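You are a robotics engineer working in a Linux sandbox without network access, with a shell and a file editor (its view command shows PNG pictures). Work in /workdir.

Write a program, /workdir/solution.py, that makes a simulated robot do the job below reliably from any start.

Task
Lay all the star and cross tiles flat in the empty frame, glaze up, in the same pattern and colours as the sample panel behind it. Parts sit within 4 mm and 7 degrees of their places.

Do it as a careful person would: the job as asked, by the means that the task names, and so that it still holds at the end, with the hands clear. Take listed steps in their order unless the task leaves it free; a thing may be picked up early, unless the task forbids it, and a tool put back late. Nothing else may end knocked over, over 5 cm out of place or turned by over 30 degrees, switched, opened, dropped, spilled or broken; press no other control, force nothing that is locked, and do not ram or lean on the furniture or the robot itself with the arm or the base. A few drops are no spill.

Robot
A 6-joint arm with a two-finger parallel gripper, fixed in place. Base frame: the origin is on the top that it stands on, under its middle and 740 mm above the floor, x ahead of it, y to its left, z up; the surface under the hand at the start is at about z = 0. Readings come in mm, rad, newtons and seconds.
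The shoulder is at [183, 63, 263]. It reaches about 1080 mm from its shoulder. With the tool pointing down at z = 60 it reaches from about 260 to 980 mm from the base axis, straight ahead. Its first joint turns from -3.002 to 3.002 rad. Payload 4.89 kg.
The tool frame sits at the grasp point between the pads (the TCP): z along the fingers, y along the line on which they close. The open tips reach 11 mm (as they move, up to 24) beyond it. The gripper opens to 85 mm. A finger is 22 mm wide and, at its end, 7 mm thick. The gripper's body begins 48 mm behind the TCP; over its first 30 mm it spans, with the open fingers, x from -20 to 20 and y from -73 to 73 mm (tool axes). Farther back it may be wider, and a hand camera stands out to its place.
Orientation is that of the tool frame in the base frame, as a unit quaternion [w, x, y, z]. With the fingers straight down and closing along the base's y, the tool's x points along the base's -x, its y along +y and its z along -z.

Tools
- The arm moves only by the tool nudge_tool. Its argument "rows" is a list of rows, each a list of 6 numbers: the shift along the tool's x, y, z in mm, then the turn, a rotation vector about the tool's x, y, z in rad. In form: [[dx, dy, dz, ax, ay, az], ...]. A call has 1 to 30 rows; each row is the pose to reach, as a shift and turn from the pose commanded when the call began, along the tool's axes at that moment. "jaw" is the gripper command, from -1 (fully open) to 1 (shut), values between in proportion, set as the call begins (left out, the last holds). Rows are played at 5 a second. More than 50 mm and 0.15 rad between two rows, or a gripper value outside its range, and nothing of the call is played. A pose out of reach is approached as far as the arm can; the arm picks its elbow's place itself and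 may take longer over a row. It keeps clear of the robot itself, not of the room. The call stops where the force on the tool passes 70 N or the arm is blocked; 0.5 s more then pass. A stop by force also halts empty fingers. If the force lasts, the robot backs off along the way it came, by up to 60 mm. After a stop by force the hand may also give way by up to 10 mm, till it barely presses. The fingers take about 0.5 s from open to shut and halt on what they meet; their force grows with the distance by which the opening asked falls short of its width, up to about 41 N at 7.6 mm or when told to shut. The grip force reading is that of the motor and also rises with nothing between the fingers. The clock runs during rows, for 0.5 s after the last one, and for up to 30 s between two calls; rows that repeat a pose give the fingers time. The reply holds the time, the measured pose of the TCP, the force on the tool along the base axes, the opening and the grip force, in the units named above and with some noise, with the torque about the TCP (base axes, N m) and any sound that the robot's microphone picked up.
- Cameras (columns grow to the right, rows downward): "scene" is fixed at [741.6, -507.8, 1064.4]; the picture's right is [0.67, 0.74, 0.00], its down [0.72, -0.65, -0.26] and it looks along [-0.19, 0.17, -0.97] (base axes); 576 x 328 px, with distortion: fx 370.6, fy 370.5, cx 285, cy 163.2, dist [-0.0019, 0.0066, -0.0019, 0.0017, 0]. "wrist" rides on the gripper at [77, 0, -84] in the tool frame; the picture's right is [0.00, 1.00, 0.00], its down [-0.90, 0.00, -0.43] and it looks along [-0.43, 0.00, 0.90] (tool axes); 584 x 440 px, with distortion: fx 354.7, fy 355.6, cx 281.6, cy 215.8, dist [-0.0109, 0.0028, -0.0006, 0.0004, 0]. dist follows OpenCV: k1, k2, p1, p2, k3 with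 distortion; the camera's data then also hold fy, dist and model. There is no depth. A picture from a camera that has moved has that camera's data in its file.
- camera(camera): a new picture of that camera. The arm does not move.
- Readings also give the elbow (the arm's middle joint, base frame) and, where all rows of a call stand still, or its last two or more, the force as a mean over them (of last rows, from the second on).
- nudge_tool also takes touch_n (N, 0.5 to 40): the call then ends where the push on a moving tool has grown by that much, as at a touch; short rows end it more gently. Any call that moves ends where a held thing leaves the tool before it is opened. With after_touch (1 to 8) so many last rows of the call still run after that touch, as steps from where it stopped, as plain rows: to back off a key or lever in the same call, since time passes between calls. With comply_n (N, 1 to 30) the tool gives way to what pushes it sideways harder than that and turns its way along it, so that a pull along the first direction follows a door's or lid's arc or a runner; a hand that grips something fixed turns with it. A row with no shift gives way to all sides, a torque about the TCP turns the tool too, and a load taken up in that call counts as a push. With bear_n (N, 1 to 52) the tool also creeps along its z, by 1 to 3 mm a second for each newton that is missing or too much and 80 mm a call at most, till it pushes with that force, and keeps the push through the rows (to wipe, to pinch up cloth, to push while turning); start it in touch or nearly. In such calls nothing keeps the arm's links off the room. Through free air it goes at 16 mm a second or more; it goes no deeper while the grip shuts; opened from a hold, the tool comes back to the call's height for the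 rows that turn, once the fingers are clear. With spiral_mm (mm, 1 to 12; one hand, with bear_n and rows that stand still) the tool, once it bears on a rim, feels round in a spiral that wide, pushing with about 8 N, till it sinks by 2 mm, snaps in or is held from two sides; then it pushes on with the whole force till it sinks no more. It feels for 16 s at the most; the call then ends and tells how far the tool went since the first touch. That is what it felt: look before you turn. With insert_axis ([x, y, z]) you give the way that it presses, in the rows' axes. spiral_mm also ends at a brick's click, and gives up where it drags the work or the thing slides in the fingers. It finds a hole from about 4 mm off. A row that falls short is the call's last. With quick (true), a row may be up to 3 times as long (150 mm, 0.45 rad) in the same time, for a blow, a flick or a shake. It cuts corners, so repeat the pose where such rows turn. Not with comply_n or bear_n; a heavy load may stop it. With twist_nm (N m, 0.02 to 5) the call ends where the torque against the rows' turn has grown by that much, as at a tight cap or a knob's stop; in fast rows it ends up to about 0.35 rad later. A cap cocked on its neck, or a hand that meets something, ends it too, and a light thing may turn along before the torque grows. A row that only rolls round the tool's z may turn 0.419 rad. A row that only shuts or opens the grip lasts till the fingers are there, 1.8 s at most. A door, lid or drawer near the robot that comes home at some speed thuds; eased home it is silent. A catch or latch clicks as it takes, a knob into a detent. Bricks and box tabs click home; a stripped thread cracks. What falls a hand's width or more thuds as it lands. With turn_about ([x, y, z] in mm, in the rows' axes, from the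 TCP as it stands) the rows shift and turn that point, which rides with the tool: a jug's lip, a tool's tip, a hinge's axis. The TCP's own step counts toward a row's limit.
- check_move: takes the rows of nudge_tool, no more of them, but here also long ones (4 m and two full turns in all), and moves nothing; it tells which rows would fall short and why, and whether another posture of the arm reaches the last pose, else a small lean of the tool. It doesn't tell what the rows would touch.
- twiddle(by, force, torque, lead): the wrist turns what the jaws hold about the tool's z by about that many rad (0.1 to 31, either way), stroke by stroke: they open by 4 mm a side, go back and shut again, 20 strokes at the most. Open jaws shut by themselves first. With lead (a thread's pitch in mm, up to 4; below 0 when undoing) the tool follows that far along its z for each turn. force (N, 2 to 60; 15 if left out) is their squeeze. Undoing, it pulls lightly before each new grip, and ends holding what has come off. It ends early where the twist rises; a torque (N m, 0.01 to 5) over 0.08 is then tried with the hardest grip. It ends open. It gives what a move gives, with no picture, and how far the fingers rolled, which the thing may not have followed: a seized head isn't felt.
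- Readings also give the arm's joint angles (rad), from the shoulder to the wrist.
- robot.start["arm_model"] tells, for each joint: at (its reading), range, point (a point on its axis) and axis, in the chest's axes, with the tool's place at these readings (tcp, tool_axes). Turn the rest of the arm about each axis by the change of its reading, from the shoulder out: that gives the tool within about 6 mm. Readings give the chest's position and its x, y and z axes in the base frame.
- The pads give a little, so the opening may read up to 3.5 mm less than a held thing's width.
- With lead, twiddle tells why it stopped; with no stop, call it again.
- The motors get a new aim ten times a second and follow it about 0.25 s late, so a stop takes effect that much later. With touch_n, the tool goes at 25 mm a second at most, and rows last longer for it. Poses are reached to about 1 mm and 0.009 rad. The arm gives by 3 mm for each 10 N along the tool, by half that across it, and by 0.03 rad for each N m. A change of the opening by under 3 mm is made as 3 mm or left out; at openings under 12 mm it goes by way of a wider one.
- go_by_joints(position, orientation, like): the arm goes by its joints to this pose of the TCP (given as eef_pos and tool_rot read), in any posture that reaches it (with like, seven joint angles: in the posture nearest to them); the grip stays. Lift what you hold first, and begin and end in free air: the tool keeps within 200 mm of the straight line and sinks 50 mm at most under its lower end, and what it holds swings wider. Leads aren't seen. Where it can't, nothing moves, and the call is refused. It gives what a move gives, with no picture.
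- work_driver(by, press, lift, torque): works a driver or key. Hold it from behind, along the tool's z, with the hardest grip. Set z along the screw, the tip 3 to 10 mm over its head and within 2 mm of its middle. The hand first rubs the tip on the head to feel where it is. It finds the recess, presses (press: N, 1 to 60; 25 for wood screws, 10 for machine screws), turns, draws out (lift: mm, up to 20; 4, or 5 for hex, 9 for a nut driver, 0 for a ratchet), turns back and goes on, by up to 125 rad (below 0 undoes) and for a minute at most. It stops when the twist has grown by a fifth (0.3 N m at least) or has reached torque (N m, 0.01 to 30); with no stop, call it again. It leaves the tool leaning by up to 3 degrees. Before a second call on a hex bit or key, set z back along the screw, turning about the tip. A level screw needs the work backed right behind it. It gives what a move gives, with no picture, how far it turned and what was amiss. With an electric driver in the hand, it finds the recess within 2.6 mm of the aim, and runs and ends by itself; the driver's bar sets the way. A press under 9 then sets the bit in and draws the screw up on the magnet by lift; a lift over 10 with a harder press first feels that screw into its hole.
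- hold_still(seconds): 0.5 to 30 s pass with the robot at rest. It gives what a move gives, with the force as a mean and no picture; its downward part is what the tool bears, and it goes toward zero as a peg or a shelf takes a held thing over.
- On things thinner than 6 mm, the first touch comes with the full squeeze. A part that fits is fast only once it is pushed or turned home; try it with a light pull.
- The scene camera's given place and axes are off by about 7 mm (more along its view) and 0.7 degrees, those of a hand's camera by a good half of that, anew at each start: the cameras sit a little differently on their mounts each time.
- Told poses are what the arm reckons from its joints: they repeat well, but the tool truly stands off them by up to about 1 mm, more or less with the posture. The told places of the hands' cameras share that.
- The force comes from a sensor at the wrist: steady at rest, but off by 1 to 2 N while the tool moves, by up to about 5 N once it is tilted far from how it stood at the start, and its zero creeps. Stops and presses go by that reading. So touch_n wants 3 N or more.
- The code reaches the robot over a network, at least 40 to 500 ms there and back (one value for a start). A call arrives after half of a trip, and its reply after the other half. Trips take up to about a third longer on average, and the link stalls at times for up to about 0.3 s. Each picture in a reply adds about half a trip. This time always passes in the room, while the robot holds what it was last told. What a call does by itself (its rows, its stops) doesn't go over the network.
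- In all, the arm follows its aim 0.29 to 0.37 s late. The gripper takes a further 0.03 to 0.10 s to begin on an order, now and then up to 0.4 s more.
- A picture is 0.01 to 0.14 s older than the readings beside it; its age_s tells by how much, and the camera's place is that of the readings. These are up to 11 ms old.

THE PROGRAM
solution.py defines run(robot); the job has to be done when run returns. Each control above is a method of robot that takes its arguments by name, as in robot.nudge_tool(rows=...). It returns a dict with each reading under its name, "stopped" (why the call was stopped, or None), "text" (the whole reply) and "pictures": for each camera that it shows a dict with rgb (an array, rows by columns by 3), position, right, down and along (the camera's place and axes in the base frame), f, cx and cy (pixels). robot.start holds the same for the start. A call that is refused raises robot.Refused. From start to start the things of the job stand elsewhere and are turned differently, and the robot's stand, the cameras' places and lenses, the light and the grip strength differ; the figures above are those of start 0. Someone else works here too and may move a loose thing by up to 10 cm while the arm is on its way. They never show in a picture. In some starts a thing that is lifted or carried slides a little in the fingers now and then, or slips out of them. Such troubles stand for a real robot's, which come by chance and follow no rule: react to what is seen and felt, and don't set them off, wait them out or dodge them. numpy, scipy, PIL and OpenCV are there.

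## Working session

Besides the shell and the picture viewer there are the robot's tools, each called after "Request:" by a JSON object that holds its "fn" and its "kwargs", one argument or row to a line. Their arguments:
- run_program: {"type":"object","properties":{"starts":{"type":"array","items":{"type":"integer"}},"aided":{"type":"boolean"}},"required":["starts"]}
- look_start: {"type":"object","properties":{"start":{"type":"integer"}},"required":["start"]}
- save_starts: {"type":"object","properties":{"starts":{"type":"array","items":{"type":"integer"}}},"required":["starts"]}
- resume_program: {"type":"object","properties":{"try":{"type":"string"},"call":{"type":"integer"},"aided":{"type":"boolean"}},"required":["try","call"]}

Start 0 reads:
time_s: 0.0
eef_pos: [447.2, -459.1, 331.6]
tool_rot: [0.0, -0.001, 1.0, 0.0]
ft_force: [0.0, 0.0, 0.0]
torque: [0.0, 0.0, 0.0]
opening: 85.2
grip_force: 0.1
joint angles: [-1.096, 0.253, 0.0, 1.578, 1.831, 1.571, -1.096]
elbow: [114.9, -92.0, 674.0]
chest position: [-0.1, -0.0, 263.1]
chest axes: [[1.0, 0.0, 0.0], [0.0, 1.0, 0.0], [0.0, 0.0, 1.0]]
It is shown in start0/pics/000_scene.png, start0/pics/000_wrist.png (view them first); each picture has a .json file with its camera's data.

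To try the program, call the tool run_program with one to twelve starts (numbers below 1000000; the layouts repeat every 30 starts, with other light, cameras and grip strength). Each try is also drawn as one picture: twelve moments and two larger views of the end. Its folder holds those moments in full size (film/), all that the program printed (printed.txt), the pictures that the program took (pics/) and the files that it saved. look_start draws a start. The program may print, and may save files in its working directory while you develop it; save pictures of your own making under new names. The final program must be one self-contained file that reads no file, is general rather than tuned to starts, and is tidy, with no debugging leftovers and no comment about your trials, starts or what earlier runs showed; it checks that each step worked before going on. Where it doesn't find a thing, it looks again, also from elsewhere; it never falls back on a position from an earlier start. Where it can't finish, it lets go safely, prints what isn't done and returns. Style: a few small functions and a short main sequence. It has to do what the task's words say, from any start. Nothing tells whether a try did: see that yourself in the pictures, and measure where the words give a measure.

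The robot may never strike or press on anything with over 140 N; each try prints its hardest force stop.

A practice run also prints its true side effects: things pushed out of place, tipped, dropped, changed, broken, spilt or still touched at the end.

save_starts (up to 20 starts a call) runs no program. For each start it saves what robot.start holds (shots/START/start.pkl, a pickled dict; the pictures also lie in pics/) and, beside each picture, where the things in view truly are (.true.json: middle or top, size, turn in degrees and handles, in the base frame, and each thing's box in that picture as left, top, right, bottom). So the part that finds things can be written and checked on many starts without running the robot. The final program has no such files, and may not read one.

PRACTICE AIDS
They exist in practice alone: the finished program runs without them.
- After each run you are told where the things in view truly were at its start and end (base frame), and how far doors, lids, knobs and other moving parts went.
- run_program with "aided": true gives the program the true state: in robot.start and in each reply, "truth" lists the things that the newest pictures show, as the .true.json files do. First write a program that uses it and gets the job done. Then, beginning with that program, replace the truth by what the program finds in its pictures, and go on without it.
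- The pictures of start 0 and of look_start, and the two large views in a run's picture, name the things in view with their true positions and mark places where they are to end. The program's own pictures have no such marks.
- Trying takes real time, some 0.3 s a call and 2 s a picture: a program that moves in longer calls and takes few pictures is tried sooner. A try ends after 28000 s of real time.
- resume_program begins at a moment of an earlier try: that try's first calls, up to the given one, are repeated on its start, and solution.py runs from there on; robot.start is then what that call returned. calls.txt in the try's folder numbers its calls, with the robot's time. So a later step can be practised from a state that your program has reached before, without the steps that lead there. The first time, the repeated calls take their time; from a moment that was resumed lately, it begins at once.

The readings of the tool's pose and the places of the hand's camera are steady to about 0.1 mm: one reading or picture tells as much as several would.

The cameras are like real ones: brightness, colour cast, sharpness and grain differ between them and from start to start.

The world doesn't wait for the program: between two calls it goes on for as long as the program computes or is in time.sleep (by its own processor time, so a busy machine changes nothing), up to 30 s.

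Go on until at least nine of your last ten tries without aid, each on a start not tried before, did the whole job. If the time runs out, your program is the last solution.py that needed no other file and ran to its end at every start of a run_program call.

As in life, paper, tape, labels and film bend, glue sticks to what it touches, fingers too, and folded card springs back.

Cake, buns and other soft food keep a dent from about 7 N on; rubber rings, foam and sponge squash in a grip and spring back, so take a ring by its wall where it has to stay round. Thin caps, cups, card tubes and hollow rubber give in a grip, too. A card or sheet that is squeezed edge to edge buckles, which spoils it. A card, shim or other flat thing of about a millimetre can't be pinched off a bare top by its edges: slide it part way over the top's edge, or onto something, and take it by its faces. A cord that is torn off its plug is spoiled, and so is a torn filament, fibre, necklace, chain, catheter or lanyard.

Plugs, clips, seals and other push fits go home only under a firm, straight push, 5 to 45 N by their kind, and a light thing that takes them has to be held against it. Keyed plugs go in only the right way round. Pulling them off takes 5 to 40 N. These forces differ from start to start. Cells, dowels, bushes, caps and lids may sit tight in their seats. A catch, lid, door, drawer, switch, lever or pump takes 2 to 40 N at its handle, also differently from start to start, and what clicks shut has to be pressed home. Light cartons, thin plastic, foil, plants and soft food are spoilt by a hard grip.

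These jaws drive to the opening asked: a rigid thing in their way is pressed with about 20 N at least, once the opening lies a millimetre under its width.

```bash
cd /workdir; ls -laR . | head -50; cat start0/pics/*.json; nproc; python3 -c "import cv2, numpy, scipy; print(cv2.__version__, numpy.__version__, scipy.__version__)"
```

```text
.:
total 16
drwxr-xr-x  4 agent agent 4096 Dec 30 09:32 .
drwxr-xr-x 22 root  root  4096 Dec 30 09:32 ..
drwxr-xr-x  2 agent agent 4096 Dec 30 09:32 pics
drwxr-xr-x  3 agent agent 4096 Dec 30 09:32 start0

./pics:
total 8
drwxr-xr-x 2 agent agent 4096 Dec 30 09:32 .
drwxr-xr-x 4 agent agent 4096 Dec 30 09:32 ..

./start0:
total 12
drwxr-xr-x 3 agent agent 4096 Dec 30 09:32 .
drwxr-xr-x 4 agent agent 4096 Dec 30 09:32 ..
drwxr-xr-x 2 agent agent 4096 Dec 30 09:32 pics

./start0/pics:
total 604
drwxr-xr-x 2 agent agent   4096 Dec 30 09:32 .
drwxr-xr-x 3 agent agent   4096 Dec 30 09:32 ..
-rw-r--r-- 1 agent agent    275 Jan  1  1970 000_scene.json
-rw-r--r-- 1 agent agent 268447 Jan  1  1970 000_scene.png
-rw-r--r-- 1 agent agent    274 Jan  1  1970 000_wrist.json
-rw-r--r-- 1 agent agent 330492 Jan  1  1970 000_wrist.png
{"position": [741.6, -507.8, 1064.4], "right": [0.6683, 0.7439, 0.0], "down": [0.7189, -0.6458, -0.2572], "along": [-0.1913, 0.1719, -0.9664], "f": 370.6, "cx": 285.0, "cy": 163.2, "fy": 370.5, "dist": [-0.0019, 0.0066, -0.0019, 0.0017, 0], "model": "radial", "age_s": 0.079}{"position": [370.0, -458.9, 416.7], "right": [-0.0006, 1.0, -0.0003], "down": [0.9028, 0.0007, 0.4301], "along": [0.4301, -0.0001, -0.9028], "f": 354.7, "cx": 281.6, "cy": 215.8, "fy": 355.6, "dist": [-0.0109, 0.0028, -0.0006, 0.0004, 0], "model": "radial", "age_s": 0.043}2
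4.12.0 2.3.5 1.16.1
```

View /workdir/start0/pics/000_scene.png

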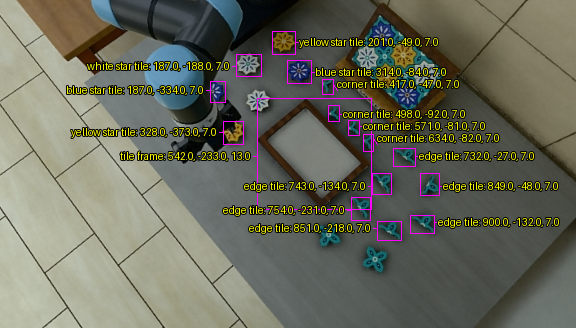

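View /workdir/start0/pics/000_wrist.png

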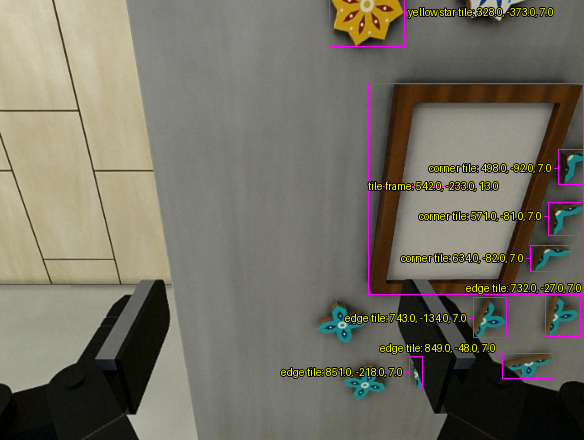

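Request:
{"fn": "save_starts", "kwargs": {
  "starts": [0,1,2,3,4,5,6,7,8,9,10,11,12,13,14,15,16,17,18,19]
}}

```text
shots/0: start.pkl, pics/000_scene.true.json, pics/000_wrist.true.json
shots/1: start.pkl, pics/000_scene.true.json, pics/000_wrist.true.json
shots/2: start.pkl, pics/000_scene.true.json, pics/000_wrist.true.json
shots/3: start.pkl, pics/000_scene.true.json, pics/000_wrist.true.json
shots/4: start.pkl, pics/000_scene.true.json, pics/000_wrist.true.json
shots/5: start.pkl, pics/000_scene.true.json, pics/000_wrist.true.json
shots/6: start.pkl, pics/000_scene.true.json, pics/000_wrist.true.json
shots/7: start.pkl, pics/000_scene.true.json, pics/000_wrist.true.json
shots/8: start.pkl, pics/000_scene.true.json, pics/000_wrist.true.json
shots/9: start.pkl, pics/000_scene.true.json, pics/000_wrist.true.json
shots/10: start.pkl, pics/000_scene.true.json, pics/000_wrist.true.json
shots/11: start.pkl, pics/000_scene.true.json, pics/000_wrist.true.json
shots/12: start.pkl, pics/000_scene.true.json, pics/000_wrist.true.json
shots/13: start.pkl, pics/000_scene.true.json, pics/000_wrist.true.json
shots/14: start.pkl, pics/000_scene.true.json, pics/000_wrist.true.json
shots/15: start.pkl, pics/000_scene.true.json, pics/000_wrist.true.json
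shots/16: start.pkl, pics/000_scene.true.json, pics/000_wrist.true.json
shots/17: start.pkl, pics/000_scene.true.json, pics/000_wrist.true.json
shots/18: start.pkl, pics/000_scene.true.json, pics/000_wrist.true.json
shots/19: start.pkl, pics/000_scene.true.json, pics/000_wrist.true.json
```

Request:
{"fn": "look_start", "kwargs": {
  "start": 1
}}

```text
time_s: 0.0
eef_pos: [549.9, -286.6, 312.3]
tool_rot: [0.0, 0.0, 1.0, 0.0]
ft_force: [0.0, 0.0, 0.0]
torque: [0.0, 0.0, 0.0]
opening: 85.1
grip_force: 0.0
joint angles: [-0.768, 0.19, 0.0, 1.707, 1.899, 1.571, -0.766]
elbow: [123.0, -51.1, 680.0]
chest position: [0.1, 0.0, 263.0]
chest axes: [[1.0, 0.0, 0.0], [0.0, 1.0, 0.0], [0.0, 0.0, 1.0]]
pictures: runs/002_start1/pics/000_scene.png, runs/002_start1/pics/000_wrist.png
```

View /workdir/runs/002_start1/pics/000_scene.png

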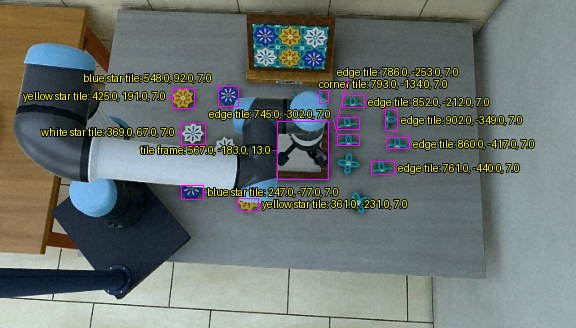

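```bash
cd /workdir; ls -R shots/0 runs; cat shots/0/pics/000_scene.true.json; echo; cat shots/0/pics/000_wrist.true.json; python3 -c "
import pickle
d=pickle.load(open('shots/0/start.pkl','rb'))
for k,v in d.items():
    if k!='pictures': print(k,v)
for k,v in d['pictures'].items():
    print(k,{a:(b if a!='rgb' else b.shape) for a,b in v.items()})
"
```

```text
runs:
002_start1

runs/002_start1:
pics

runs/002_start1/pics:
000_scene.json
000_scene.png
000_wrist.json
000_wrist.png

shots/0:
pics
start.pkl

shots/0/pics:
000_scene.json
000_scene.png
000_scene.true.json
000_wrist.json
000_wrist.png
000_wrist.true.json
{"time_s": 0.0, "things": [{"name": "tile frame", "centre": [542.0, -233.0, 13.0], "size": [277.0, 197.0, 25.0], "yaw": 0.0, "tilt": 0, "foot_top_z": [0.0, 25.0], "box": [257, 98, 371, 209]}, {"name": "corner tile", "centre": [417.0, -47.0, 7.0], "size": [37.0, 37.0, 14.0], "yaw": -16.0, "tilt": 0, "foot_top_z": [0.0, 14.0], "box": [322, 79, 333, 94]}, {"name": "corner tile", "centre": [498.0, -92.0, 7.0], "size": [37.0, 37.0, 14.0], "yaw": 12.0, "tilt": 0, "foot_top_z": [0.0, 14.0], "box": [328, 105, 339, 121]}, {"name": "corner tile", "centre": [571.0, -81.0, 7.0], "size": [37.0, 37.0, 14.0], "yaw": 14.0, "tilt": 0, "foot_top_z": [0.0, 14.0], "box": [348, 120, 359, 135]}, {"name": "corner tile", "centre": [634.0, -82.0, 7.0], "size": [37.0, 37.0, 14.0], "yaw": -7.0, "tilt": 0, "foot_top_z": [0.0, 14.0], "box": [363, 134, 373, 151]}, {"name": "edge tile", "centre": [754.0, -231.0, 7.0], "size": [75.0, 38.0, 14.0], "yaw": -10.0, "tilt": 0, "foot_top_z": [0.0, 14.0], "box": [351, 197, 370, 220]}, {"name": "edge tile", "centre": [743.0, -134.0, 7.0], "size": [75.0, 38.0, 14.0], "yaw": -5.0, "tilt": 0, "foot_top_z": [0.0, 14.0], "box": [372, 173, 391, 194]}, {"name":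 "edge tile", "centre": [732.0, -27.0, 7.0], "size": [75.0, 38.0, 14.0], "yaw": 9.0, "tilt": 0, "foot_top_z": [0.0, 14.0], "box": [393, 148, 415, 166]}, {"name": "edge tile", "centre": [851.0, -218.0, 7.0], "size": [75.0, 38.0, 14.0], "yaw": 17.0, "tilt": 0, "foot_top_z": [0.0, 14.0], "box": [377, 221, 401, 240]}, {"name": "edge tile", "centre": [900.0, -132.0, 7.0], "size": [75.0, 38.0, 14.0], "yaw": 11.0, "tilt": 0, "foot_top_z": [0.0, 14.0], "box": [410, 215, 434, 233]}, {"name": "edge tile", "centre": [849.0, -48.0, 7.0], "size": [75.0, 38.0, 14.0], "yaw": -74.0, "tilt": 0, "foot_top_z": [0.0, 14.0], "box": [420, 173, 439, 195]}, {"name": "white star tile", "centre": [187.0, -188.0, 7.0], "size": [77.0, 77.0, 14.0], "yaw": -3.0, "tilt": 0, "foot_top_z": [0.0, 14.0], "box": [236, 54, 261, 76]}, {"name": "yellow star tile", "centre": [328.0, -373.0, 7.0], "size": [77.0, 77.0, 14.0], "yaw": -11.0, "tilt": 0, "foot_top_z": [0.0, 14.0], "box": [223, 121, 243, 144]}, {"name": "blue star tile", "centre": [314.0, -84.0, 7.0], "size": [77.0, 77.0, 14.0], "yaw": 9.0, "tilt": 0, "foot_top_z": [0.0, 14.0], "box": [287, 60, 311, 83]}, {"name": "blue star tile", "centre": [187.0, -334.0, 7.0], "size": [77.0, 77.0, 14.0], "yaw": -7.0, "tilt": 0, "foot_top_z": [0.0, 14.0], "box": [210, 81, 225, 102]}, {"name": "yellow star tile", "centre": [201.0, -49.0, 7.0], "size": [77.0, 77.0, 14.0], "yaw": -9.0, "tilt": 0, "foot_top_z": [0.0, 14.0], "box": [272, 31, 295, 54]}]}
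{"time_s": 0.0, "things": [{"name": "tile frame", "centre": [542.0, -233.0, 13.0], "size": [277.0, 197.0, 25.0], "yaw": 0.0, "tilt": 0, "foot_top_z": [0.0, 25.0], "box": [368, 83, 583, 294]}, {"name": "corner tile", "centre": [417.0, -47.0, 7.0], "size": [37.0, 37.0, 14.0], "yaw": -16.0, "tilt": 0, "foot_top_z": [0.0, 14.0]}, {"name": "corner tile", "centre": [498.0, -92.0, 7.0], "size": [37.0, 37.0, 14.0], "yaw": 12.0, "tilt": 0, "foot_top_z": [0.0, 14.0], "box": [558, 149, 587, 184]}, {"name": "corner tile", "centre": [571.0, -81.0, 7.0], "size": [37.0, 37.0, 14.0], "yaw": 14.0, "tilt": 0, "foot_top_z": [0.0, 14.0], "box": [548, 202, 586, 235]}, {"name": "corner tile", "centre": [634.0, -82.0, 7.0], "size": [37.0, 37.0, 14.0], "yaw": -7.0, "tilt": 0, "foot_top_z": [0.0, 14.0], "box": [530, 245, 571, 271]}, {"name": "edge tile", "centre": [754.0, -231.0, 7.0], "size": [75.0, 38.0, 14.0], "yaw": -10.0, "tilt": 0, "foot_top_z": [0.0, 14.0]}, {"name": "edge tile", "centre": [743.0, -134.0, 7.0], "size": [75.0, 38.0, 14.0], "yaw": -5.0, "tilt": 0, "foot_top_z": [0.0, 14.0], "box": [473, 297, 506, 337]}, {"name": "edge tile", "centre": [732.0, -27.0, 7.0], "size": [75.0, 38.0, 14.0], "yaw": 9.0, "tilt": 0, "foot_top_z": [0.0, 14.0], "box": [545, 294, 580, 336]}, {"name": "edge tile", "centre": [851.0, -218.0, 7.0], "size": [75.0, 38.0, 14.0], "yaw": 17.0, "tilt": 0, "foot_top_z": [0.0, 14.0], "box": [409, 356, 422, 389]}, {"name": "edge tile", "centre": [900.0, -132.0, 7.0], "size": [75.0, 38.0, 14.0], "yaw": 11.0, "tilt": 0, "foot_top_z": [0.0, 14.0]}, {"name": "edge tile", "centre": [849.0, -48.0, 7.0], "size": [75.0, 38.0, 14.0], "yaw": -74.0, "tilt": 0, "foot_top_z": [0.0, 14.0], "box": [502, 353, 553, 378]}, {"name": "white star tile", "centre": [187.0, -188.0, 7.0], "size":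 [77.0, 77.0, 14.0], "yaw": -3.0, "tilt": 0, "foot_top_z": [0.0, 14.0]}, {"name": "yellow star tile", "centre": [328.0, -373.0, 7.0], "size": [77.0, 77.0, 14.0], "yaw": -11.0, "tilt": 0, "foot_top_z": [0.0, 14.0], "box": [329, -17, 404, 46]}, {"name": "blue star tile", "centre": [314.0, -84.0, 7.0], "size": [77.0, 77.0, 14.0], "yaw": 9.0, "tilt": 0, "foot_top_z": [0.0, 14.0]}, {"name": "blue star tile", "centre": [187.0, -334.0, 7.0], "size": [77.0, 77.0, 14.0], "yaw": -7.0, "tilt": 0, "foot_top_z": [0.0, 14.0]}, {"name": "yellow star tile", "centre": [201.0, -49.0, 7.0], "size": [77.0, 77.0, 14.0], "yaw": -9.0, "tilt": 0, "foot_top_z": [0.0, 14.0]}]}stopped None
text time_s: 0.0
eef_pos: [447.2, -459.1, 331.6]
tool_rot: [0.0, -0.001, 1.0, 0.0]
ft_force: [0.0, 0.0, 0.0]
torque: [0.0, 0.0, 0.0]
opening: 85.2
grip_force: 0.1
joint angles: [-1.096, 0.253, 0.0, 1.578, 1.831, 1.571, -1.096]
elbow: [114.9, -92.0, 674.0]
chest position: [-0.1, -0.0, 263.1]
chest axes: [[1.0, 0.0, 0.0], [0.0, 1.0, 0.0], [0.0, 0.0, 1.0]]
time_s 0.0
eef_pos [447.2, -459.1, 331.6]
tool_rot [0.0, -0.001, 1.0, 0.0]
ft_force [0.0, 0.0, 0.0]
torque [0.0, 0.0, 0.0]
opening 85.2
grip_force 0.1
joint angles [-1.096, 0.253, 0.0, 1.578, 1.831, 1.571, -1.096]
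elbow [114.9, -92.0, 674.0]
chest position [-0.1, -0.0, 263.1]
chest axes [[1.0, 0.0, 0.0], [0.0, 1.0, 0.0], [0.0, 0.0, 1.0]]
arm_model {'at': [-1.09537, 0.25342, 0.0, 1.57725, 1.83085, 1.57097, -1.09659], 'range': [[-2.96706, 2.96706], [-1.65806, 1.95477], [0.0, 0.0], [0.03491, 2.86234], [-1.15192, 4.76475], [-2.96706, 2.96706], [-3.05433, 3.05433]], 'point': [[60.0, 0.0, 0.0], [182.7, 63.2, 0.0], [182.7, 63.2, 0.0], [115.0, -91.5, 411.5], [288.4, -428.4, 310.7], [401.3, -370.2, 310.7], [447.1, -459.2, 210.7]], 'axis': [[0.0, 0.0, 1.0], [0.8891, 0.4577, 0.0], [0.0, 0.0, 0.0], [0.8891, 0.4577, 0.0], [-0.8891, -0.4577, 0.0], [-0.4577, 0.8891, 0.0], [-0.0002, -0.0001, -1.0]], 'slides': [False, False, False, False, False, False, False], 'tcp': [447.0, -459.2, 68.7], 'tool_axes': [[-1.0, -0.0013, 0.0002], [-0.0013, 1.0, -0.0001], [-0.0002, -0.0001, -1.0]]}
scene {'position': array([ 741.6, -507.8, 1064.4]), 'right': array([0.6683, 0.7439, 0.    ]), 'down': array([ 0.7189, -0.6458, -0.2572]), 'along': array([-0.1913,  0.1719, -0.9664]), 'f': 370.6, 'cx': 285.0, 'cy': 163.2, 'fy': 370.5, 'dist': array([-0.0019,  0.0066, -0.0019,  0.0017,  0.    ]), 'model': 'radial', 'age_s': 0.079, 'rgb': (328, 576, 3)}
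wrist {'position': array([ 370. , -458.9,  416.7]), 'right': array([-6.e-04,  1.e+00, -3.e-04]), 'down': array([9.028e-01, 7.000e-04, 4.301e-01]), 'along': array([ 4.301e-01, -1.000e-04, -9.028e-01]), 'f': 354.7, 'cx': 281.6, 'cy': 215.8, 'fy': 355.6, 'dist': array([-0.0109,  0.0028, -0.0006,  0.0004,  0.    ]), 'model': 'radial', 'age_s': 0.043, 'rgb': (440, 584, 3)}
```

```bash
cd /workdir; mkdir -p my; python3 -c "
import cv2, numpy as np
for g in range(0,20,6):
    ims=[cv2.imread(f'shots/{i}/pics/000_scene.png') for i in range(g,min(20,g+6))]
    print([im.shape for im in ims])
    H=max(i.shape[0] for i in ims); W=max(i.shape[1] for i in ims)
    out=np.zeros((H*3,W*2,3),np.uint8)
    for k,im in enumerate(ims):
        out[(k//2)*H:(k//2)*H+im.shape[0],(k%2)*W:(k%2)*W+im.shape[1]]=im
    cv2.imwrite(f'my/scenes{g}.png',out)
"
python3 - <<'E'
import json,pickle
for i in range(20):
    d=pickle.load(open(f'/workdir/shots/{i}/start.pkl','rb'))
    t=json.load(open(f'/workdir/shots/{i}/pics/000_scene.true.json'))['things']
    from collections import Counter
    print(i,d['eef_pos'],d['pictures']['scene']['position'],d['pictures']['wrist']['f'],d['pictures']['wrist']['rgb'].shape)
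    print('   ',[(x['centre'],x['size'],x['yaw']) for x in t if 'frame' in x['name']],dict(Counter((x['name'],tuple(x['size'])) for x in t)))
E
```

```text
[(328, 576, 3), (328, 576, 3), (328, 576, 3), (328, 576, 3), (328, 576, 3), (328, 576, 3)]
[(328, 576, 3), (328, 576, 3), (328, 576, 3), (328, 576, 3), (328, 576, 3), (328, 576, 3)]
[(328, 576, 3), (328, 576, 3), (328, 576, 3), (328, 576, 3), (328, 576, 3), (328, 576, 3)]
[(328, 576, 3), (328, 576, 3)]
0 [447.2, -459.1, 331.6] [ 741.6 -507.8 1064.4] 354.7 (440, 584, 3)
    [([542.0, -233.0, 13.0], [277.0, 197.0, 25.0], 0.0)] {('tile frame', (277.0, 197.0, 25.0)): 1, ('corner tile', (37.0, 37.0, 14.0)): 4, ('edge tile', (75.0, 38.0, 14.0)): 6, ('white star tile', (77.0, 77.0, 14.0)): 1, ('yellow star tile', (77.0, 77.0, 14.0)): 2, ('blue star tile', (77.0, 77.0, 14.0)): 2}
1 [549.9, -286.6, 312.3] [ 298.7 -504.6 1429. ] 354.7 (440, 584, 3)
    [([567.0, -183.0, 13.0], [277.0, 197.0, 25.0], -44.0)] {('tile frame', (277.0, 197.0, 25.0)): 1, ('corner tile', (37.0, 37.0, 14.0)): 4, ('edge tile', (75.0, 38.0, 14.0)): 6, ('white star tile', (77.0, 77.0, 14.0)): 1, ('yellow star tile', (77.0, 77.0, 14.0)): 2, ('blue star tile', (77.0, 77.0, 14.0)): 2}
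2 [435.3, -326.8, 295.9] [   3.2 -583.3 1101.2] 354.7 (440, 584, 3)
    [([278.0, -537.0, 13.0], [277.0, 197.0, 25.0], -94.0)] {('tile frame', (277.0, 197.0, 25.0)): 1, ('corner tile', (37.0, 37.0, 14.0)): 4, ('edge tile', (75.0, 38.0, 14.0)): 6, ('white star tile', (77.0, 77.0, 14.0)): 1, ('yellow star tile', (77.0, 77.0, 14.0)): 2, ('blue star tile', (77.0, 77.0, 14.0)): 2}
3 [522.6, 205.3, 274.1] [ 721.9   20.7 1079.8] 354.7 (440, 584, 3)
    [([527.0, 227.0, 13.0], [277.0, 197.0, 25.0], 4.0)] {('tile frame', (277.0, 197.0, 25.0)): 1, ('corner tile', (37.0, 37.0, 14.0)): 4, ('edge tile', (75.0, 38.0, 14.0)): 6, ('yellow star tile', (77.0, 77.0, 14.0)): 2, ('white star tile', (77.0, 77.0, 14.0)): 1, ('cross tile', (77.0, 77.0, 14.0)): 2}
4 [499.7, 158.0, 302.1] [ 498.  -423.8 1061. ] 354.7 (440, 584, 3)
    [([533.0, -269.0, 13.0], [277.0, 197.0, 25.0], 2.0)] {('tile frame', (277.0, 197.0, 25.0)): 1, ('corner tile', (37.0, 37.0, 14.0)): 4, ('edge tile', (75.0, 38.0, 14.0)): 6, ('white star tile', (77.0, 77.0, 14.0)): 1, ('yellow star tile', (77.0, 77.0, 14.0)): 2, ('blue star tile', (77.0, 77.0, 14.0)): 2}
5 [362.9, 355.7, 319.7] [ 565.3  644.5 1047.6] 354.7 (440, 584, 3)
    [([184.0, 566.0, 13.0], [277.0, 197.0, 25.0], 45.0)] {('tile frame', (277.0, 197.0, 25.0)): 1, ('corner tile', (37.0, 37.0, 14.0)): 4, ('edge tile', (75.0, 38.0, 14.0)): 6, ('white star tile', (77.0, 77.0, 14.0)): 1, ('yellow star tile', (77.0, 77.0, 14.0)): 2, ('blue star tile', (77.0, 77.0, 14.0)): 2}
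6 [282.7, 371.7, 345.8] [ 570.9  452.6 1388.9] 354.7 (440, 584, 3)
    [([215.0, 541.0, 13.0], [277.0, 197.0, 25.0], 51.0)] {('tile frame', (277.0, 197.0, 25.0)): 1, ('corner tile', (37.0, 37.0, 14.0)): 4, ('edge tile', (75.0, 38.0, 14.0)): 6, ('white star tile', (77.0, 77.0, 14.0)): 1, ('yellow star tile', (77.0, 77.0, 14.0)): 2, ('blue star tile', (77.0, 77.0, 14.0)): 2}
7 [380.7, -327.1, 268.9] [ 992.9 -646.3  854. ] 354.7 (440, 584, 3)
    [([525.0, -248.0, 13.0], [277.0, 197.0, 25.0], 3.0)] {('tile frame', (277.0, 197.0, 25.0)): 1, ('corner tile', (37.0, 37.0, 14.0)): 4, ('edge tile', (75.0, 38.0, 14.0)): 6, ('white star tile', (77.0, 77.0, 14.0)): 1, ('yellow star tile', (77.0, 77.0, 14.0)): 2, ('blue star tile', (77.0, 77.0, 14.0)): 2}
8 [510.8, -168.0, 246.1] [ 461.9  -62.9 1144.9] 354.7 (440, 584, 3)
    [([478.0, 210.0, 13.0], [277.0, 197.0, 25.0], -1.0)] {('tile frame', (277.0, 197.0, 25.0)): 1, ('corner tile', (37.0, 37.0, 14.0)): 4, ('edge tile', (75.0, 38.0, 14.0)): 6, ('white star tile', (77.0, 77.0, 14.0)): 1, ('yellow star tile', (77.0, 77.0, 14.0)): 2, ('blue star tile', (77.0, 77.0, 14.0)): 2}
9 [147.3, 571.8, 269.7] [722.6 704.5 940.4] 354.7 (440, 584, 3)
    [([184.0, 566.0, 13.0], [277.0, 197.0, 25.0], 45.0)] {('tile frame', (277.0, 197.0, 25.0)): 1, ('corner tile', (37.0, 37.0, 14.0)): 4, ('edge tile', (75.0, 38.0, 14.0)): 6, ('white star tile', (77.0, 77.0, 14.0)): 1, ('yellow star tile', (77.0, 77.0, 14.0)): 2, ('blue star tile', (77.0, 77.0, 14.0)): 2}
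10 [228.7, 555.3, 242.8] [ 378.6   20.8 1039.7] 354.7 (440, 584, 3)
    [([524.0, 210.0, 13.0], [277.0, 197.0, 25.0], 0.0)] {('tile frame', (277.0, 197.0, 25.0)): 1, ('corner tile', (37.0, 37.0, 14.0)): 4, ('edge tile', (75.0, 38.0, 14.0)): 6, ('white star tile', (77.0, 77.0, 14.0)): 1, ('yellow star tile', (77.0, 77.0, 14.0)): 2, ('blue star tile', (77.0, 77.0, 14.0)): 2}
11 [589.1, -11.5, 254.5] [ 530.6 -612.9 1084.7] 354.7 (440, 584, 3)
    [([566.0, -184.0, 13.0], [277.0, 197.0, 25.0], -45.0)] {('tile frame', (277.0, 197.0, 25.0)): 1, ('corner tile', (37.0, 37.0, 14.0)): 4, ('edge tile', (75.0, 38.0, 14.0)): 6, ('white star tile', (77.0, 77.0, 14.0)): 1, ('yellow star tile', (77.0, 77.0, 14.0)): 2, ('blue star tile', (77.0, 77.0, 14.0)): 2}
12 [-68.8, 567.1, 318.1] [ 521.1  546.4 1070.7] 354.7 (440, 584, 3)
    [([356.0, 524.0, 13.0], [277.0, 197.0, 25.0], 95.0)] {('tile frame', (277.0, 197.0, 25.0)): 1, ('corner tile', (37.0, 37.0, 14.0)): 4, ('edge tile', (75.0, 38.0, 14.0)): 6, ('white star tile', (77.0, 77.0, 14.0)): 1, ('yellow star tile', (77.0, 77.0, 14.0)): 2, ('blue star tile', (77.0, 77.0, 14.0)): 2}
13 [-172.6, 520.5, 320.8] [ 417.4  315.8 1060.6] 354.7 (440, 584, 3)
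    [([193.0, 563.0, 13.0], [277.0, 197.0, 25.0], 47.0)] {('tile frame', (277.0, 197.0, 25.0)): 1, ('corner tile', (37.0, 37.0, 14.0)): 4, ('edge tile', (75.0, 38.0, 14.0)): 6, ('white star tile', (77.0, 77.0, 14.0)): 1, ('yellow star tile', (77.0, 77.0, 14.0)): 2, ('blue star tile', (77.0, 77.0, 14.0)): 2}
14 [461.1, 373.1, 274.2] [ 707.9   18.8 1060.3] 354.7 (440, 584, 3)
    [([536.0, 219.0, 13.0], [277.0, 197.0, 25.0], 1.0)] {('tile frame', (277.0, 197.0, 25.0)): 1, ('corner tile', (37.0, 37.0, 14.0)): 4, ('edge tile', (75.0, 38.0, 14.0)): 6, ('white star tile', (77.0, 77.0, 14.0)): 1, ('yellow star tile', (77.0, 77.0, 14.0)): 2, ('blue star tile', (77.0, 77.0, 14.0)): 2}
15 [93.7, 582.0, 328.9] [ 677.   454.5 1083.4] 354.7 (440, 584, 3)
    [([305.0, 528.0, 13.0], [277.0, 197.0, 25.0], 93.0)] {('tile frame', (277.0, 197.0, 25.0)): 1, ('corner tile', (37.0, 37.0, 14.0)): 4, ('edge tile', (75.0, 38.0, 14.0)): 6, ('white star tile', (77.0, 77.0, 14.0)): 1, ('yellow star tile', (77.0, 77.0, 14.0)): 2, ('blue star tile', (77.0, 77.0, 14.0)): 2}
16 [443.4, -421.5, 302.7] [ 349.6 -438.  1100.2] 354.7 (440, 584, 3)
    [([562.0, -176.0, 13.0], [277.0, 197.0, 25.0], -44.0)] {('tile frame', (277.0, 197.0, 25.0)): 1, ('corner tile', (37.0, 37.0, 14.0)): 4, ('edge tile', (75.0, 38.0, 14.0)): 6, ('white star tile', (77.0, 77.0, 14.0)): 1, ('yellow star tile', (77.0, 77.0, 14.0)): 2, ('blue star tile', (77.0, 77.0, 14.0)): 2}
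17 [526.5, 142.7, 347.8] [ -83.1 -469.3  843.2] 354.7 (440, 584, 3)
    [([536.0, -261.0, 13.0], [277.0, 197.0, 25.0], 0.0)] {('tile frame', (277.0, 197.0, 25.0)): 1, ('corner tile', (37.0, 37.0, 14.0)): 4, ('edge tile', (75.0, 38.0, 14.0)): 6, ('white star tile', (77.0, 77.0, 14.0)): 1, ('yellow star tile', (77.0, 77.0, 14.0)): 2, ('blue star tile', (77.0, 77.0, 14.0)): 2}
18 [396.8, 435.6, 344.3] [732.  729.  932.1] 354.7 (440, 584, 3)
    [([192.0, 553.0, 13.0], [277.0, 197.0, 25.0], 44.0)] {('tile frame', (277.0, 197.0, 25.0)): 1, ('corner tile', (37.0, 37.0, 14.0)): 4, ('edge tile', (75.0, 38.0, 14.0)): 6, ('white star tile', (77.0, 77.0, 14.0)): 1, ('yellow star tile', (77.0, 77.0, 14.0)): 2, ('blue star tile', (77.0, 77.0, 14.0)): 2}
19 [222.3, -473.2, 328.7] [ -11.1 -726.9 1071. ] 354.7 (440, 584, 3)
    [([249.0, -488.0, 13.0], [277.0, 197.0, 25.0], -91.0)] {('tile frame', (277.0, 197.0, 25.0)): 1, ('corner tile', (37.0, 37.0, 14.0)): 4, ('edge tile', (75.0, 38.0, 14.0)): 6, ('white star tile', (77.0, 77.0, 14.0)): 1, ('yellow star tile', (77.0, 77.0, 14.0)): 2, ('blue star tile', (77.0, 77.0, 14.0)): 2}
```

View /workdir/my/scenes0.png

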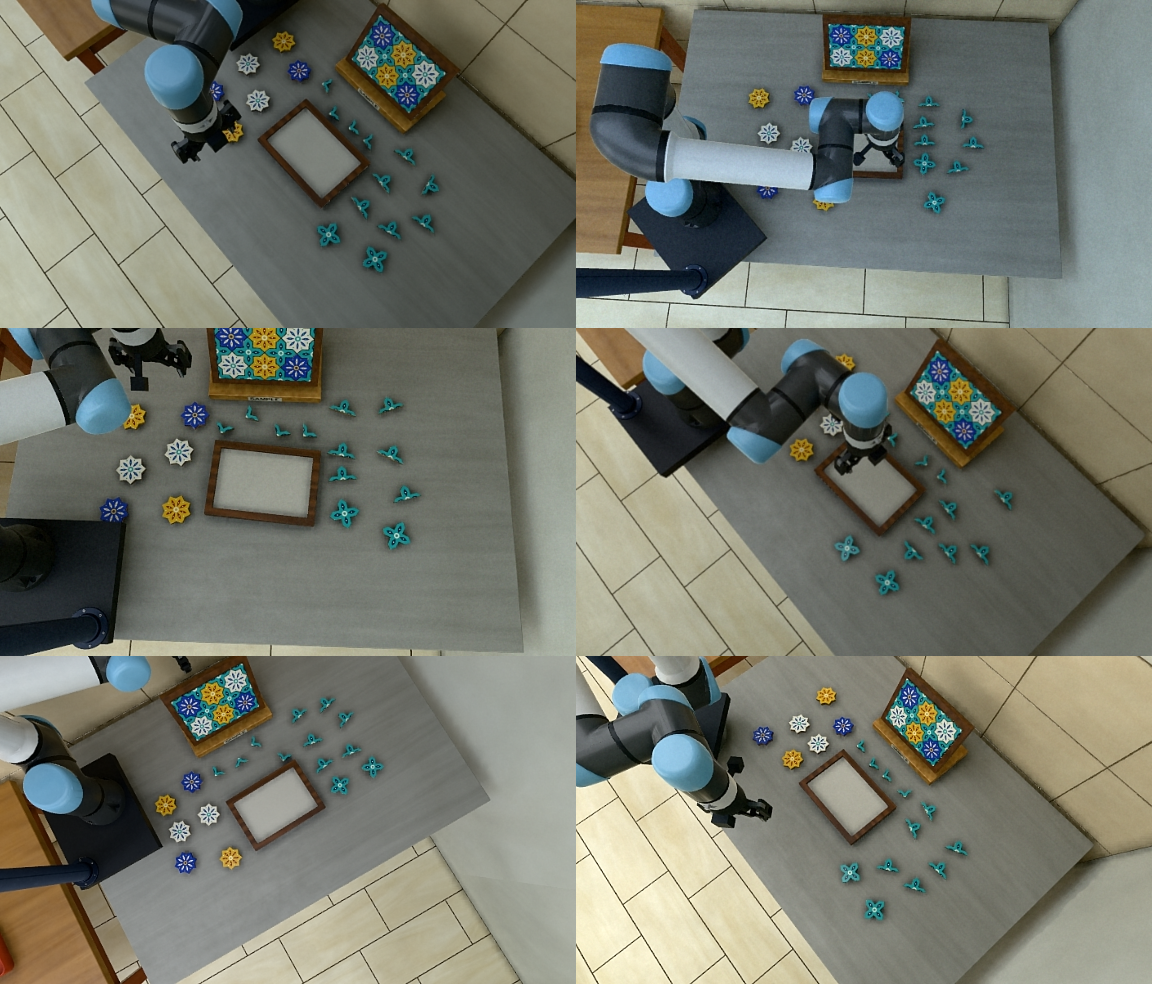

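View /workdir/my/scenes6.png

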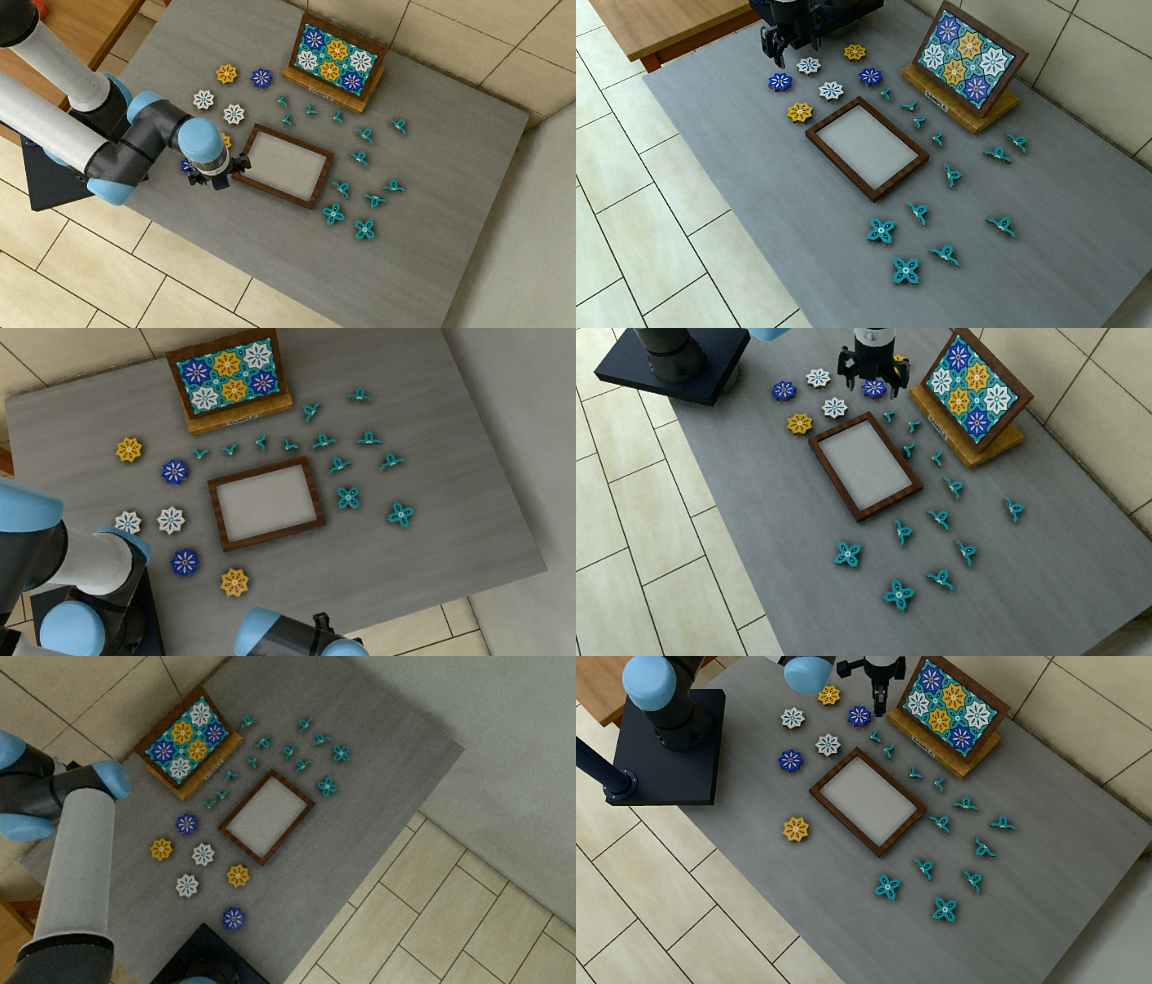

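View /workdir/my/scenes12.png

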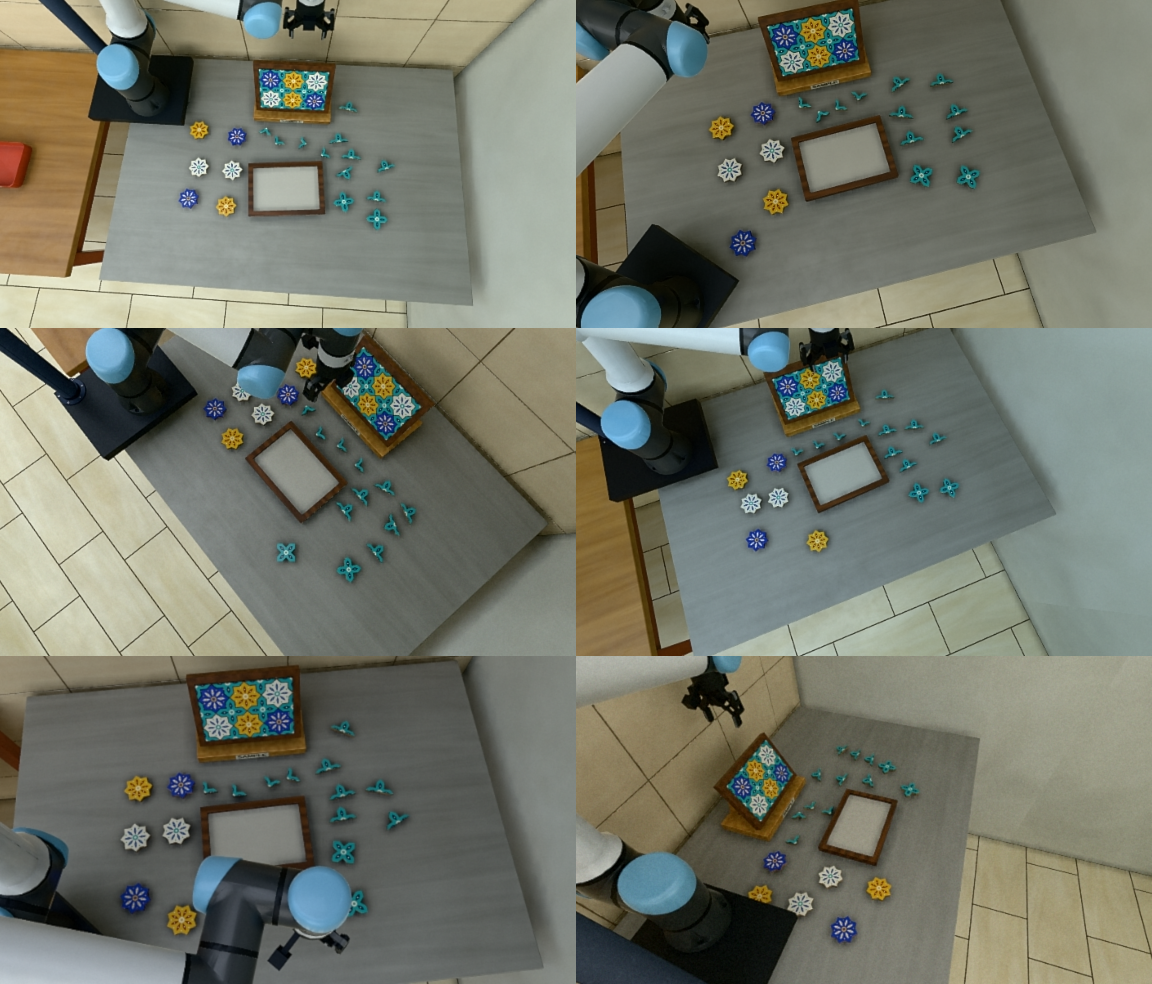

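```bash
cd /workdir; cat > solution.py <<'E'
import numpy as np, pickle, time
from scipy.spatial.transform import Rotation as Rot
def Rq(q): return Rot.from_quat([q[1],q[2],q[3],q[0]]).as_matrix()
def down(yaw,tilt=0):
    return Rot.from_euler('z',yaw,degrees=True).as_matrix()@np.diag([-1.,1,-1])@Rot.from_euler('y',tilt,degrees=True).as_matrix()
class A:
    def __init__(s,r): s.r=r; s.last=r.start; s.log=[]
    def pose(s): return np.array(s.last['eef_pos']),Rq(s.last['tool_rot'])
    def go(s,p,R,step=40,**k):
        p0,R0=s.pose()
        d=R0.T@(np.array(p)-p0); w=Rot.from_matrix(R0.T@R).as_rotvec()
        n=int(max(1,np.ceil(np.linalg.norm(d)/step),np.ceil(np.linalg.norm(w)/0.14)))
        rows=[list(np.r_[d,w]*(i+1)/n) for i in range(n)]
        t=time.time()
        s.last=s.r.nudge_tool(rows=rows,**k)
        print('go',np.round(p,1),'->',s.last['eef_pos'],s.last['tool_rot'],s.last['stopped'],s.last['ft_force'],s.last['opening'],s.last['time_s'],list(s.last.get('pictures',{})),round(time.time()-t,2))
        return s.last
    def pic(s,name):
        t=time.time()
        r=s.r.camera(camera='wrist'); print('pic',name,round(time.time()-t,2),r.keys())
        s.log.append((name,r))
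def run(robot):
    a=A(robot)
    print(robot.start['truth'] if 'truth' in robot.start else None)
    a.go([542,-233,300],down(90)); print(a.last['text']); a.pic('high')
    a.go([542,-233,200],down(90,-20)); a.pic('frame')
    a.go([542,-233,80],down(90)); a.pic('frame2')
    a.go([542,-130,220],down(90,20)); a.pic('sample')
    a.go([542,-50,250],down(90,10)); a.pic('sample2')
    a.go([328,-373,150],down(0)); 
    a.go([328,-373,50],down(0)); a.pic('star')
    a.go([743,-134,100],down(0)); 
    a.go([743,-134,45],down(0)); a.pic('edge')
    a.go([571,-81,60],down(0)); a.pic('corner')
    a.go([542,-233,100],down(0),jaw=1);
    a.go([542,-233,50],down(0))
    a.go([542,-233,10],down(0),touch_n=4,step=4); print(a.last['text'])
    a.go([542,-233,80],down(0))
    a.go([542,-420,80],down(0))
    for jaw in [1,0.8,0.5,0.2,0,-0.3,-0.6,-0.8,-1]:
        a.go([542,-420,34],down(0),jaw=jaw); a.last=robot.hold_still(seconds=0.6)
        a.go([542,-420,0],down(0),touch_n=3,step=1.5)
        a.last=robot.hold_still(seconds=0.6); print('TOUCH',jaw,a.last['opening'],a.last['eef_pos'],a.last['ft_force'])
        a.go([542,-420,34],down(0))
    pickle.dump(a.log,open('log.pkl','wb'))
E
```

```text
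(no output)
```

Request:
{"fn": "run_program", "kwargs": {
  "starts": [0],
  "aided": true
}}

```text
start 0: the program ran to its end; ended at 130 s after 68 calls; force stops 0; side effects: none; picture: runs/003_start0/film.png
truly, at the start (base frame, mm): tile frame middle [542.0, -233.0, 13.0], turned 0.0 degrees; corner tile middle [417.0, -47.0, 7.0], turned -16.0 degrees; corner tile middle [498.0, -92.0, 7.0], turned 12.0 degrees; corner tile middle [571.0, -81.0, 7.0], turned 14.0 degrees; corner tile middle [634.0, -82.0, 7.0], turned -7.0 degrees; edge tile middle [754.0, -231.0, 7.0], turned -10.0 degrees; edge tile middle [743.0, -134.0, 7.0], turned -5.0 degrees; edge tile middle [732.0, -27.0, 7.0], turned 9.0 degrees; edge tile middle [851.0, -218.0, 7.0], turned 17.0 degrees; edge tile middle [900.0, -132.0, 7.0], turned 11.0 degrees; edge tile middle [849.0, -48.0, 7.0], turned -74.0 degrees; white star tile middle [187.0, -188.0, 7.0], turned -3.0 degrees; yellow star tile middle [328.0, -373.0, 7.0], turned -11.0 degrees; blue star tile middle [314.0, -84.0, 7.0], turned 9.0 degrees; blue star tile middle [187.0, -334.0, 7.0], turned -7.0 degrees; yellow star tile middle [201.0, -49.0, 7.0], turned -9.0 degrees
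truly, at the end (base frame, mm): tile frame middle [542.0, -233.0, 13.0], turned 0.0 degrees; corner tile middle [417.0, -47.0, 7.0], turned -16.0 degrees; corner tile middle [498.0, -92.0, 7.0], turned 12.0 degrees; corner tile middle [571.0, -81.0, 7.0], turned 14.0 degrees; corner tile middle [634.0, -82.0, 7.0], turned -7.0 degrees; edge tile middle [754.0, -231.0, 7.0], turned -10.0 degrees; edge tile middle [743.0, -134.0, 7.0], turned -5.0 degrees; edge tile middle [732.0, -27.0, 7.0], turned 9.0 degrees; edge tile middle [851.0, -218.0, 7.0], turned 17.0 degrees; edge tile middle [900.0, -132.0, 7.0], turned 11.0 degrees; edge tile middle [849.0, -48.0, 7.0], turned -74.0 degrees; white star tile middle [187.0, -188.0, 7.0], turned -3.0 degrees; yellow star tile middle [328.0, -373.0, 7.0], turned -11.0 degrees; blue star tile middle [314.0, -84.0, 7.0], turned 9.0 degrees; yellow star tile middle [201.0, -49.0, 7.0], turned -9.0 degrees; white star tile middle [305.0, -247.0, 7.0], turned 17.0 degrees
-0.004] stopped in row 11: the force on the tool changed by as much as was asked; the commanded pose now lies on the row's line, as far along as the tool got [-0.5, -0.3, 1.5] 43.2 85.3 [] 1.77
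TOUCH 0 42.7 [542.0, -420.3, 22.1] [-0.7, -0.5, 1.0]
go [ 542 -420   34] -> [541.6, -419.6, 33.8] [0.0, -0.003, 1.0, 0.002] None [-0.1, -0.4, 0.2] 42.7 88.3 [] 0.72
go [ 542 -420   34] -> [542.5, -420.5, 33.8] [0.0, 0.001, 1.0, 0.002] None [-0.6, -0.1, 0.0] 54.7 89.7 [] 0.81
go [ 542 -420    0] -> [542.4, -420.3, 19.7] [0.0, 0.001, 1.0, 0.002] stopped in row 12: the force on the tool changed by as much as was asked; the commanded pose now lies on the row's line, as far along as the tool got [-0.6, -0.1, 1.5] 54.7 94.7 [] 1.65
TOUCH -0.3 54.7 [542.4, -420.4, 19.7] [-0.6, -0.5, 1.1]
go [ 542 -420   34] -> [541.3, -419.4, 34.5] [0.001, 0.001, 1.0, -0.003] None [-0.6, -0.7, 0.0] 54.7 97.8 [] 0.74
go [ 542 -420   34] -> [542.3, -420.3, 34.3] [-0.003, -0.003, 1.0, -0.001] None [-0.7, -0.5, 0.5] 67.9 99.2 [] 0.69
go [ 542 -420    0] -> [542.1, -420.3, 16.7] [-0.002, 0.001, 1.0, 0.0] stopped in row 14: the force on the tool changed by as much as was asked; the commanded pose now lies on the row's line, as far along as the tool got [-0.4, -0.8, 1.6] 67.9 104.8 [] 2.05
TOUCH -0.6 67.9 [542.1, -420.3, 16.7] [-0.1, -0.8, 1.4]
go [ 542 -420   34] -> [542.2, -419.7, 34.0] [0.004, 0.001, 1.0, 0.0] None [-0.2, -0.5, 0.6] 67.9 107.8 [] 0.91
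go [ 542 -420   34] -> [542.2, -419.7, 33.7] [0.0, -0.002, 1.0, 0.0] None [-0.6, -0.1, 0.1] 76.8 110.0 [] 0.98
go [ 542 -420    0] -> [541.8, -420.2, 13.9] [0.0, -0.002, 1.0, 0.0] stopped in row 16: the force on the tool changed by as much as was asked; the commanded pose now lies on the row's line, as far along as the tool got [0.1, -0.7, 1.3] 76.8 115.9 [] 2.19
TOUCH -0.8 76.8 [541.8, -420.1, 13.9] [-0.3, -0.6, 1.2]
go [ 542 -420   34] -> [541.6, -420.1, 34.2] [0.0, 0.003, 1.0, 0.0] None [-0.7, -0.3, 0.6] 76.8 118.9 [] 0.76
go [ 542 -420   34] -> [541.6, -420.1, 34.2] [0.0, -0.002, 1.0, 0.0] None [0.2, -0.5, 0.5] 84.7 120.2 [] 0.73
go [ 542 -420    0] -> [542.3, -419.9, 10.8] [0.0, -0.002, 1.0, 0.0] stopped in row 18: the force on the tool changed by as much as was asked; the commanded pose now lies on the row's line, as far along as the tool got [-0.3, -0.8, 1.3] 85.2 126.5 [] 2.62
TOUCH -1 85.2 [542.3, -419.9, 10.8] [-0.4, -0.4, 1.3]
go [ 542 -420   34] -> [542.4, -420.0, 33.7] [0.0, 0.003, 1.0, 0.0] None [-1.1, -0.8, 0.4] 84.7 129.5 [] 0.83
```

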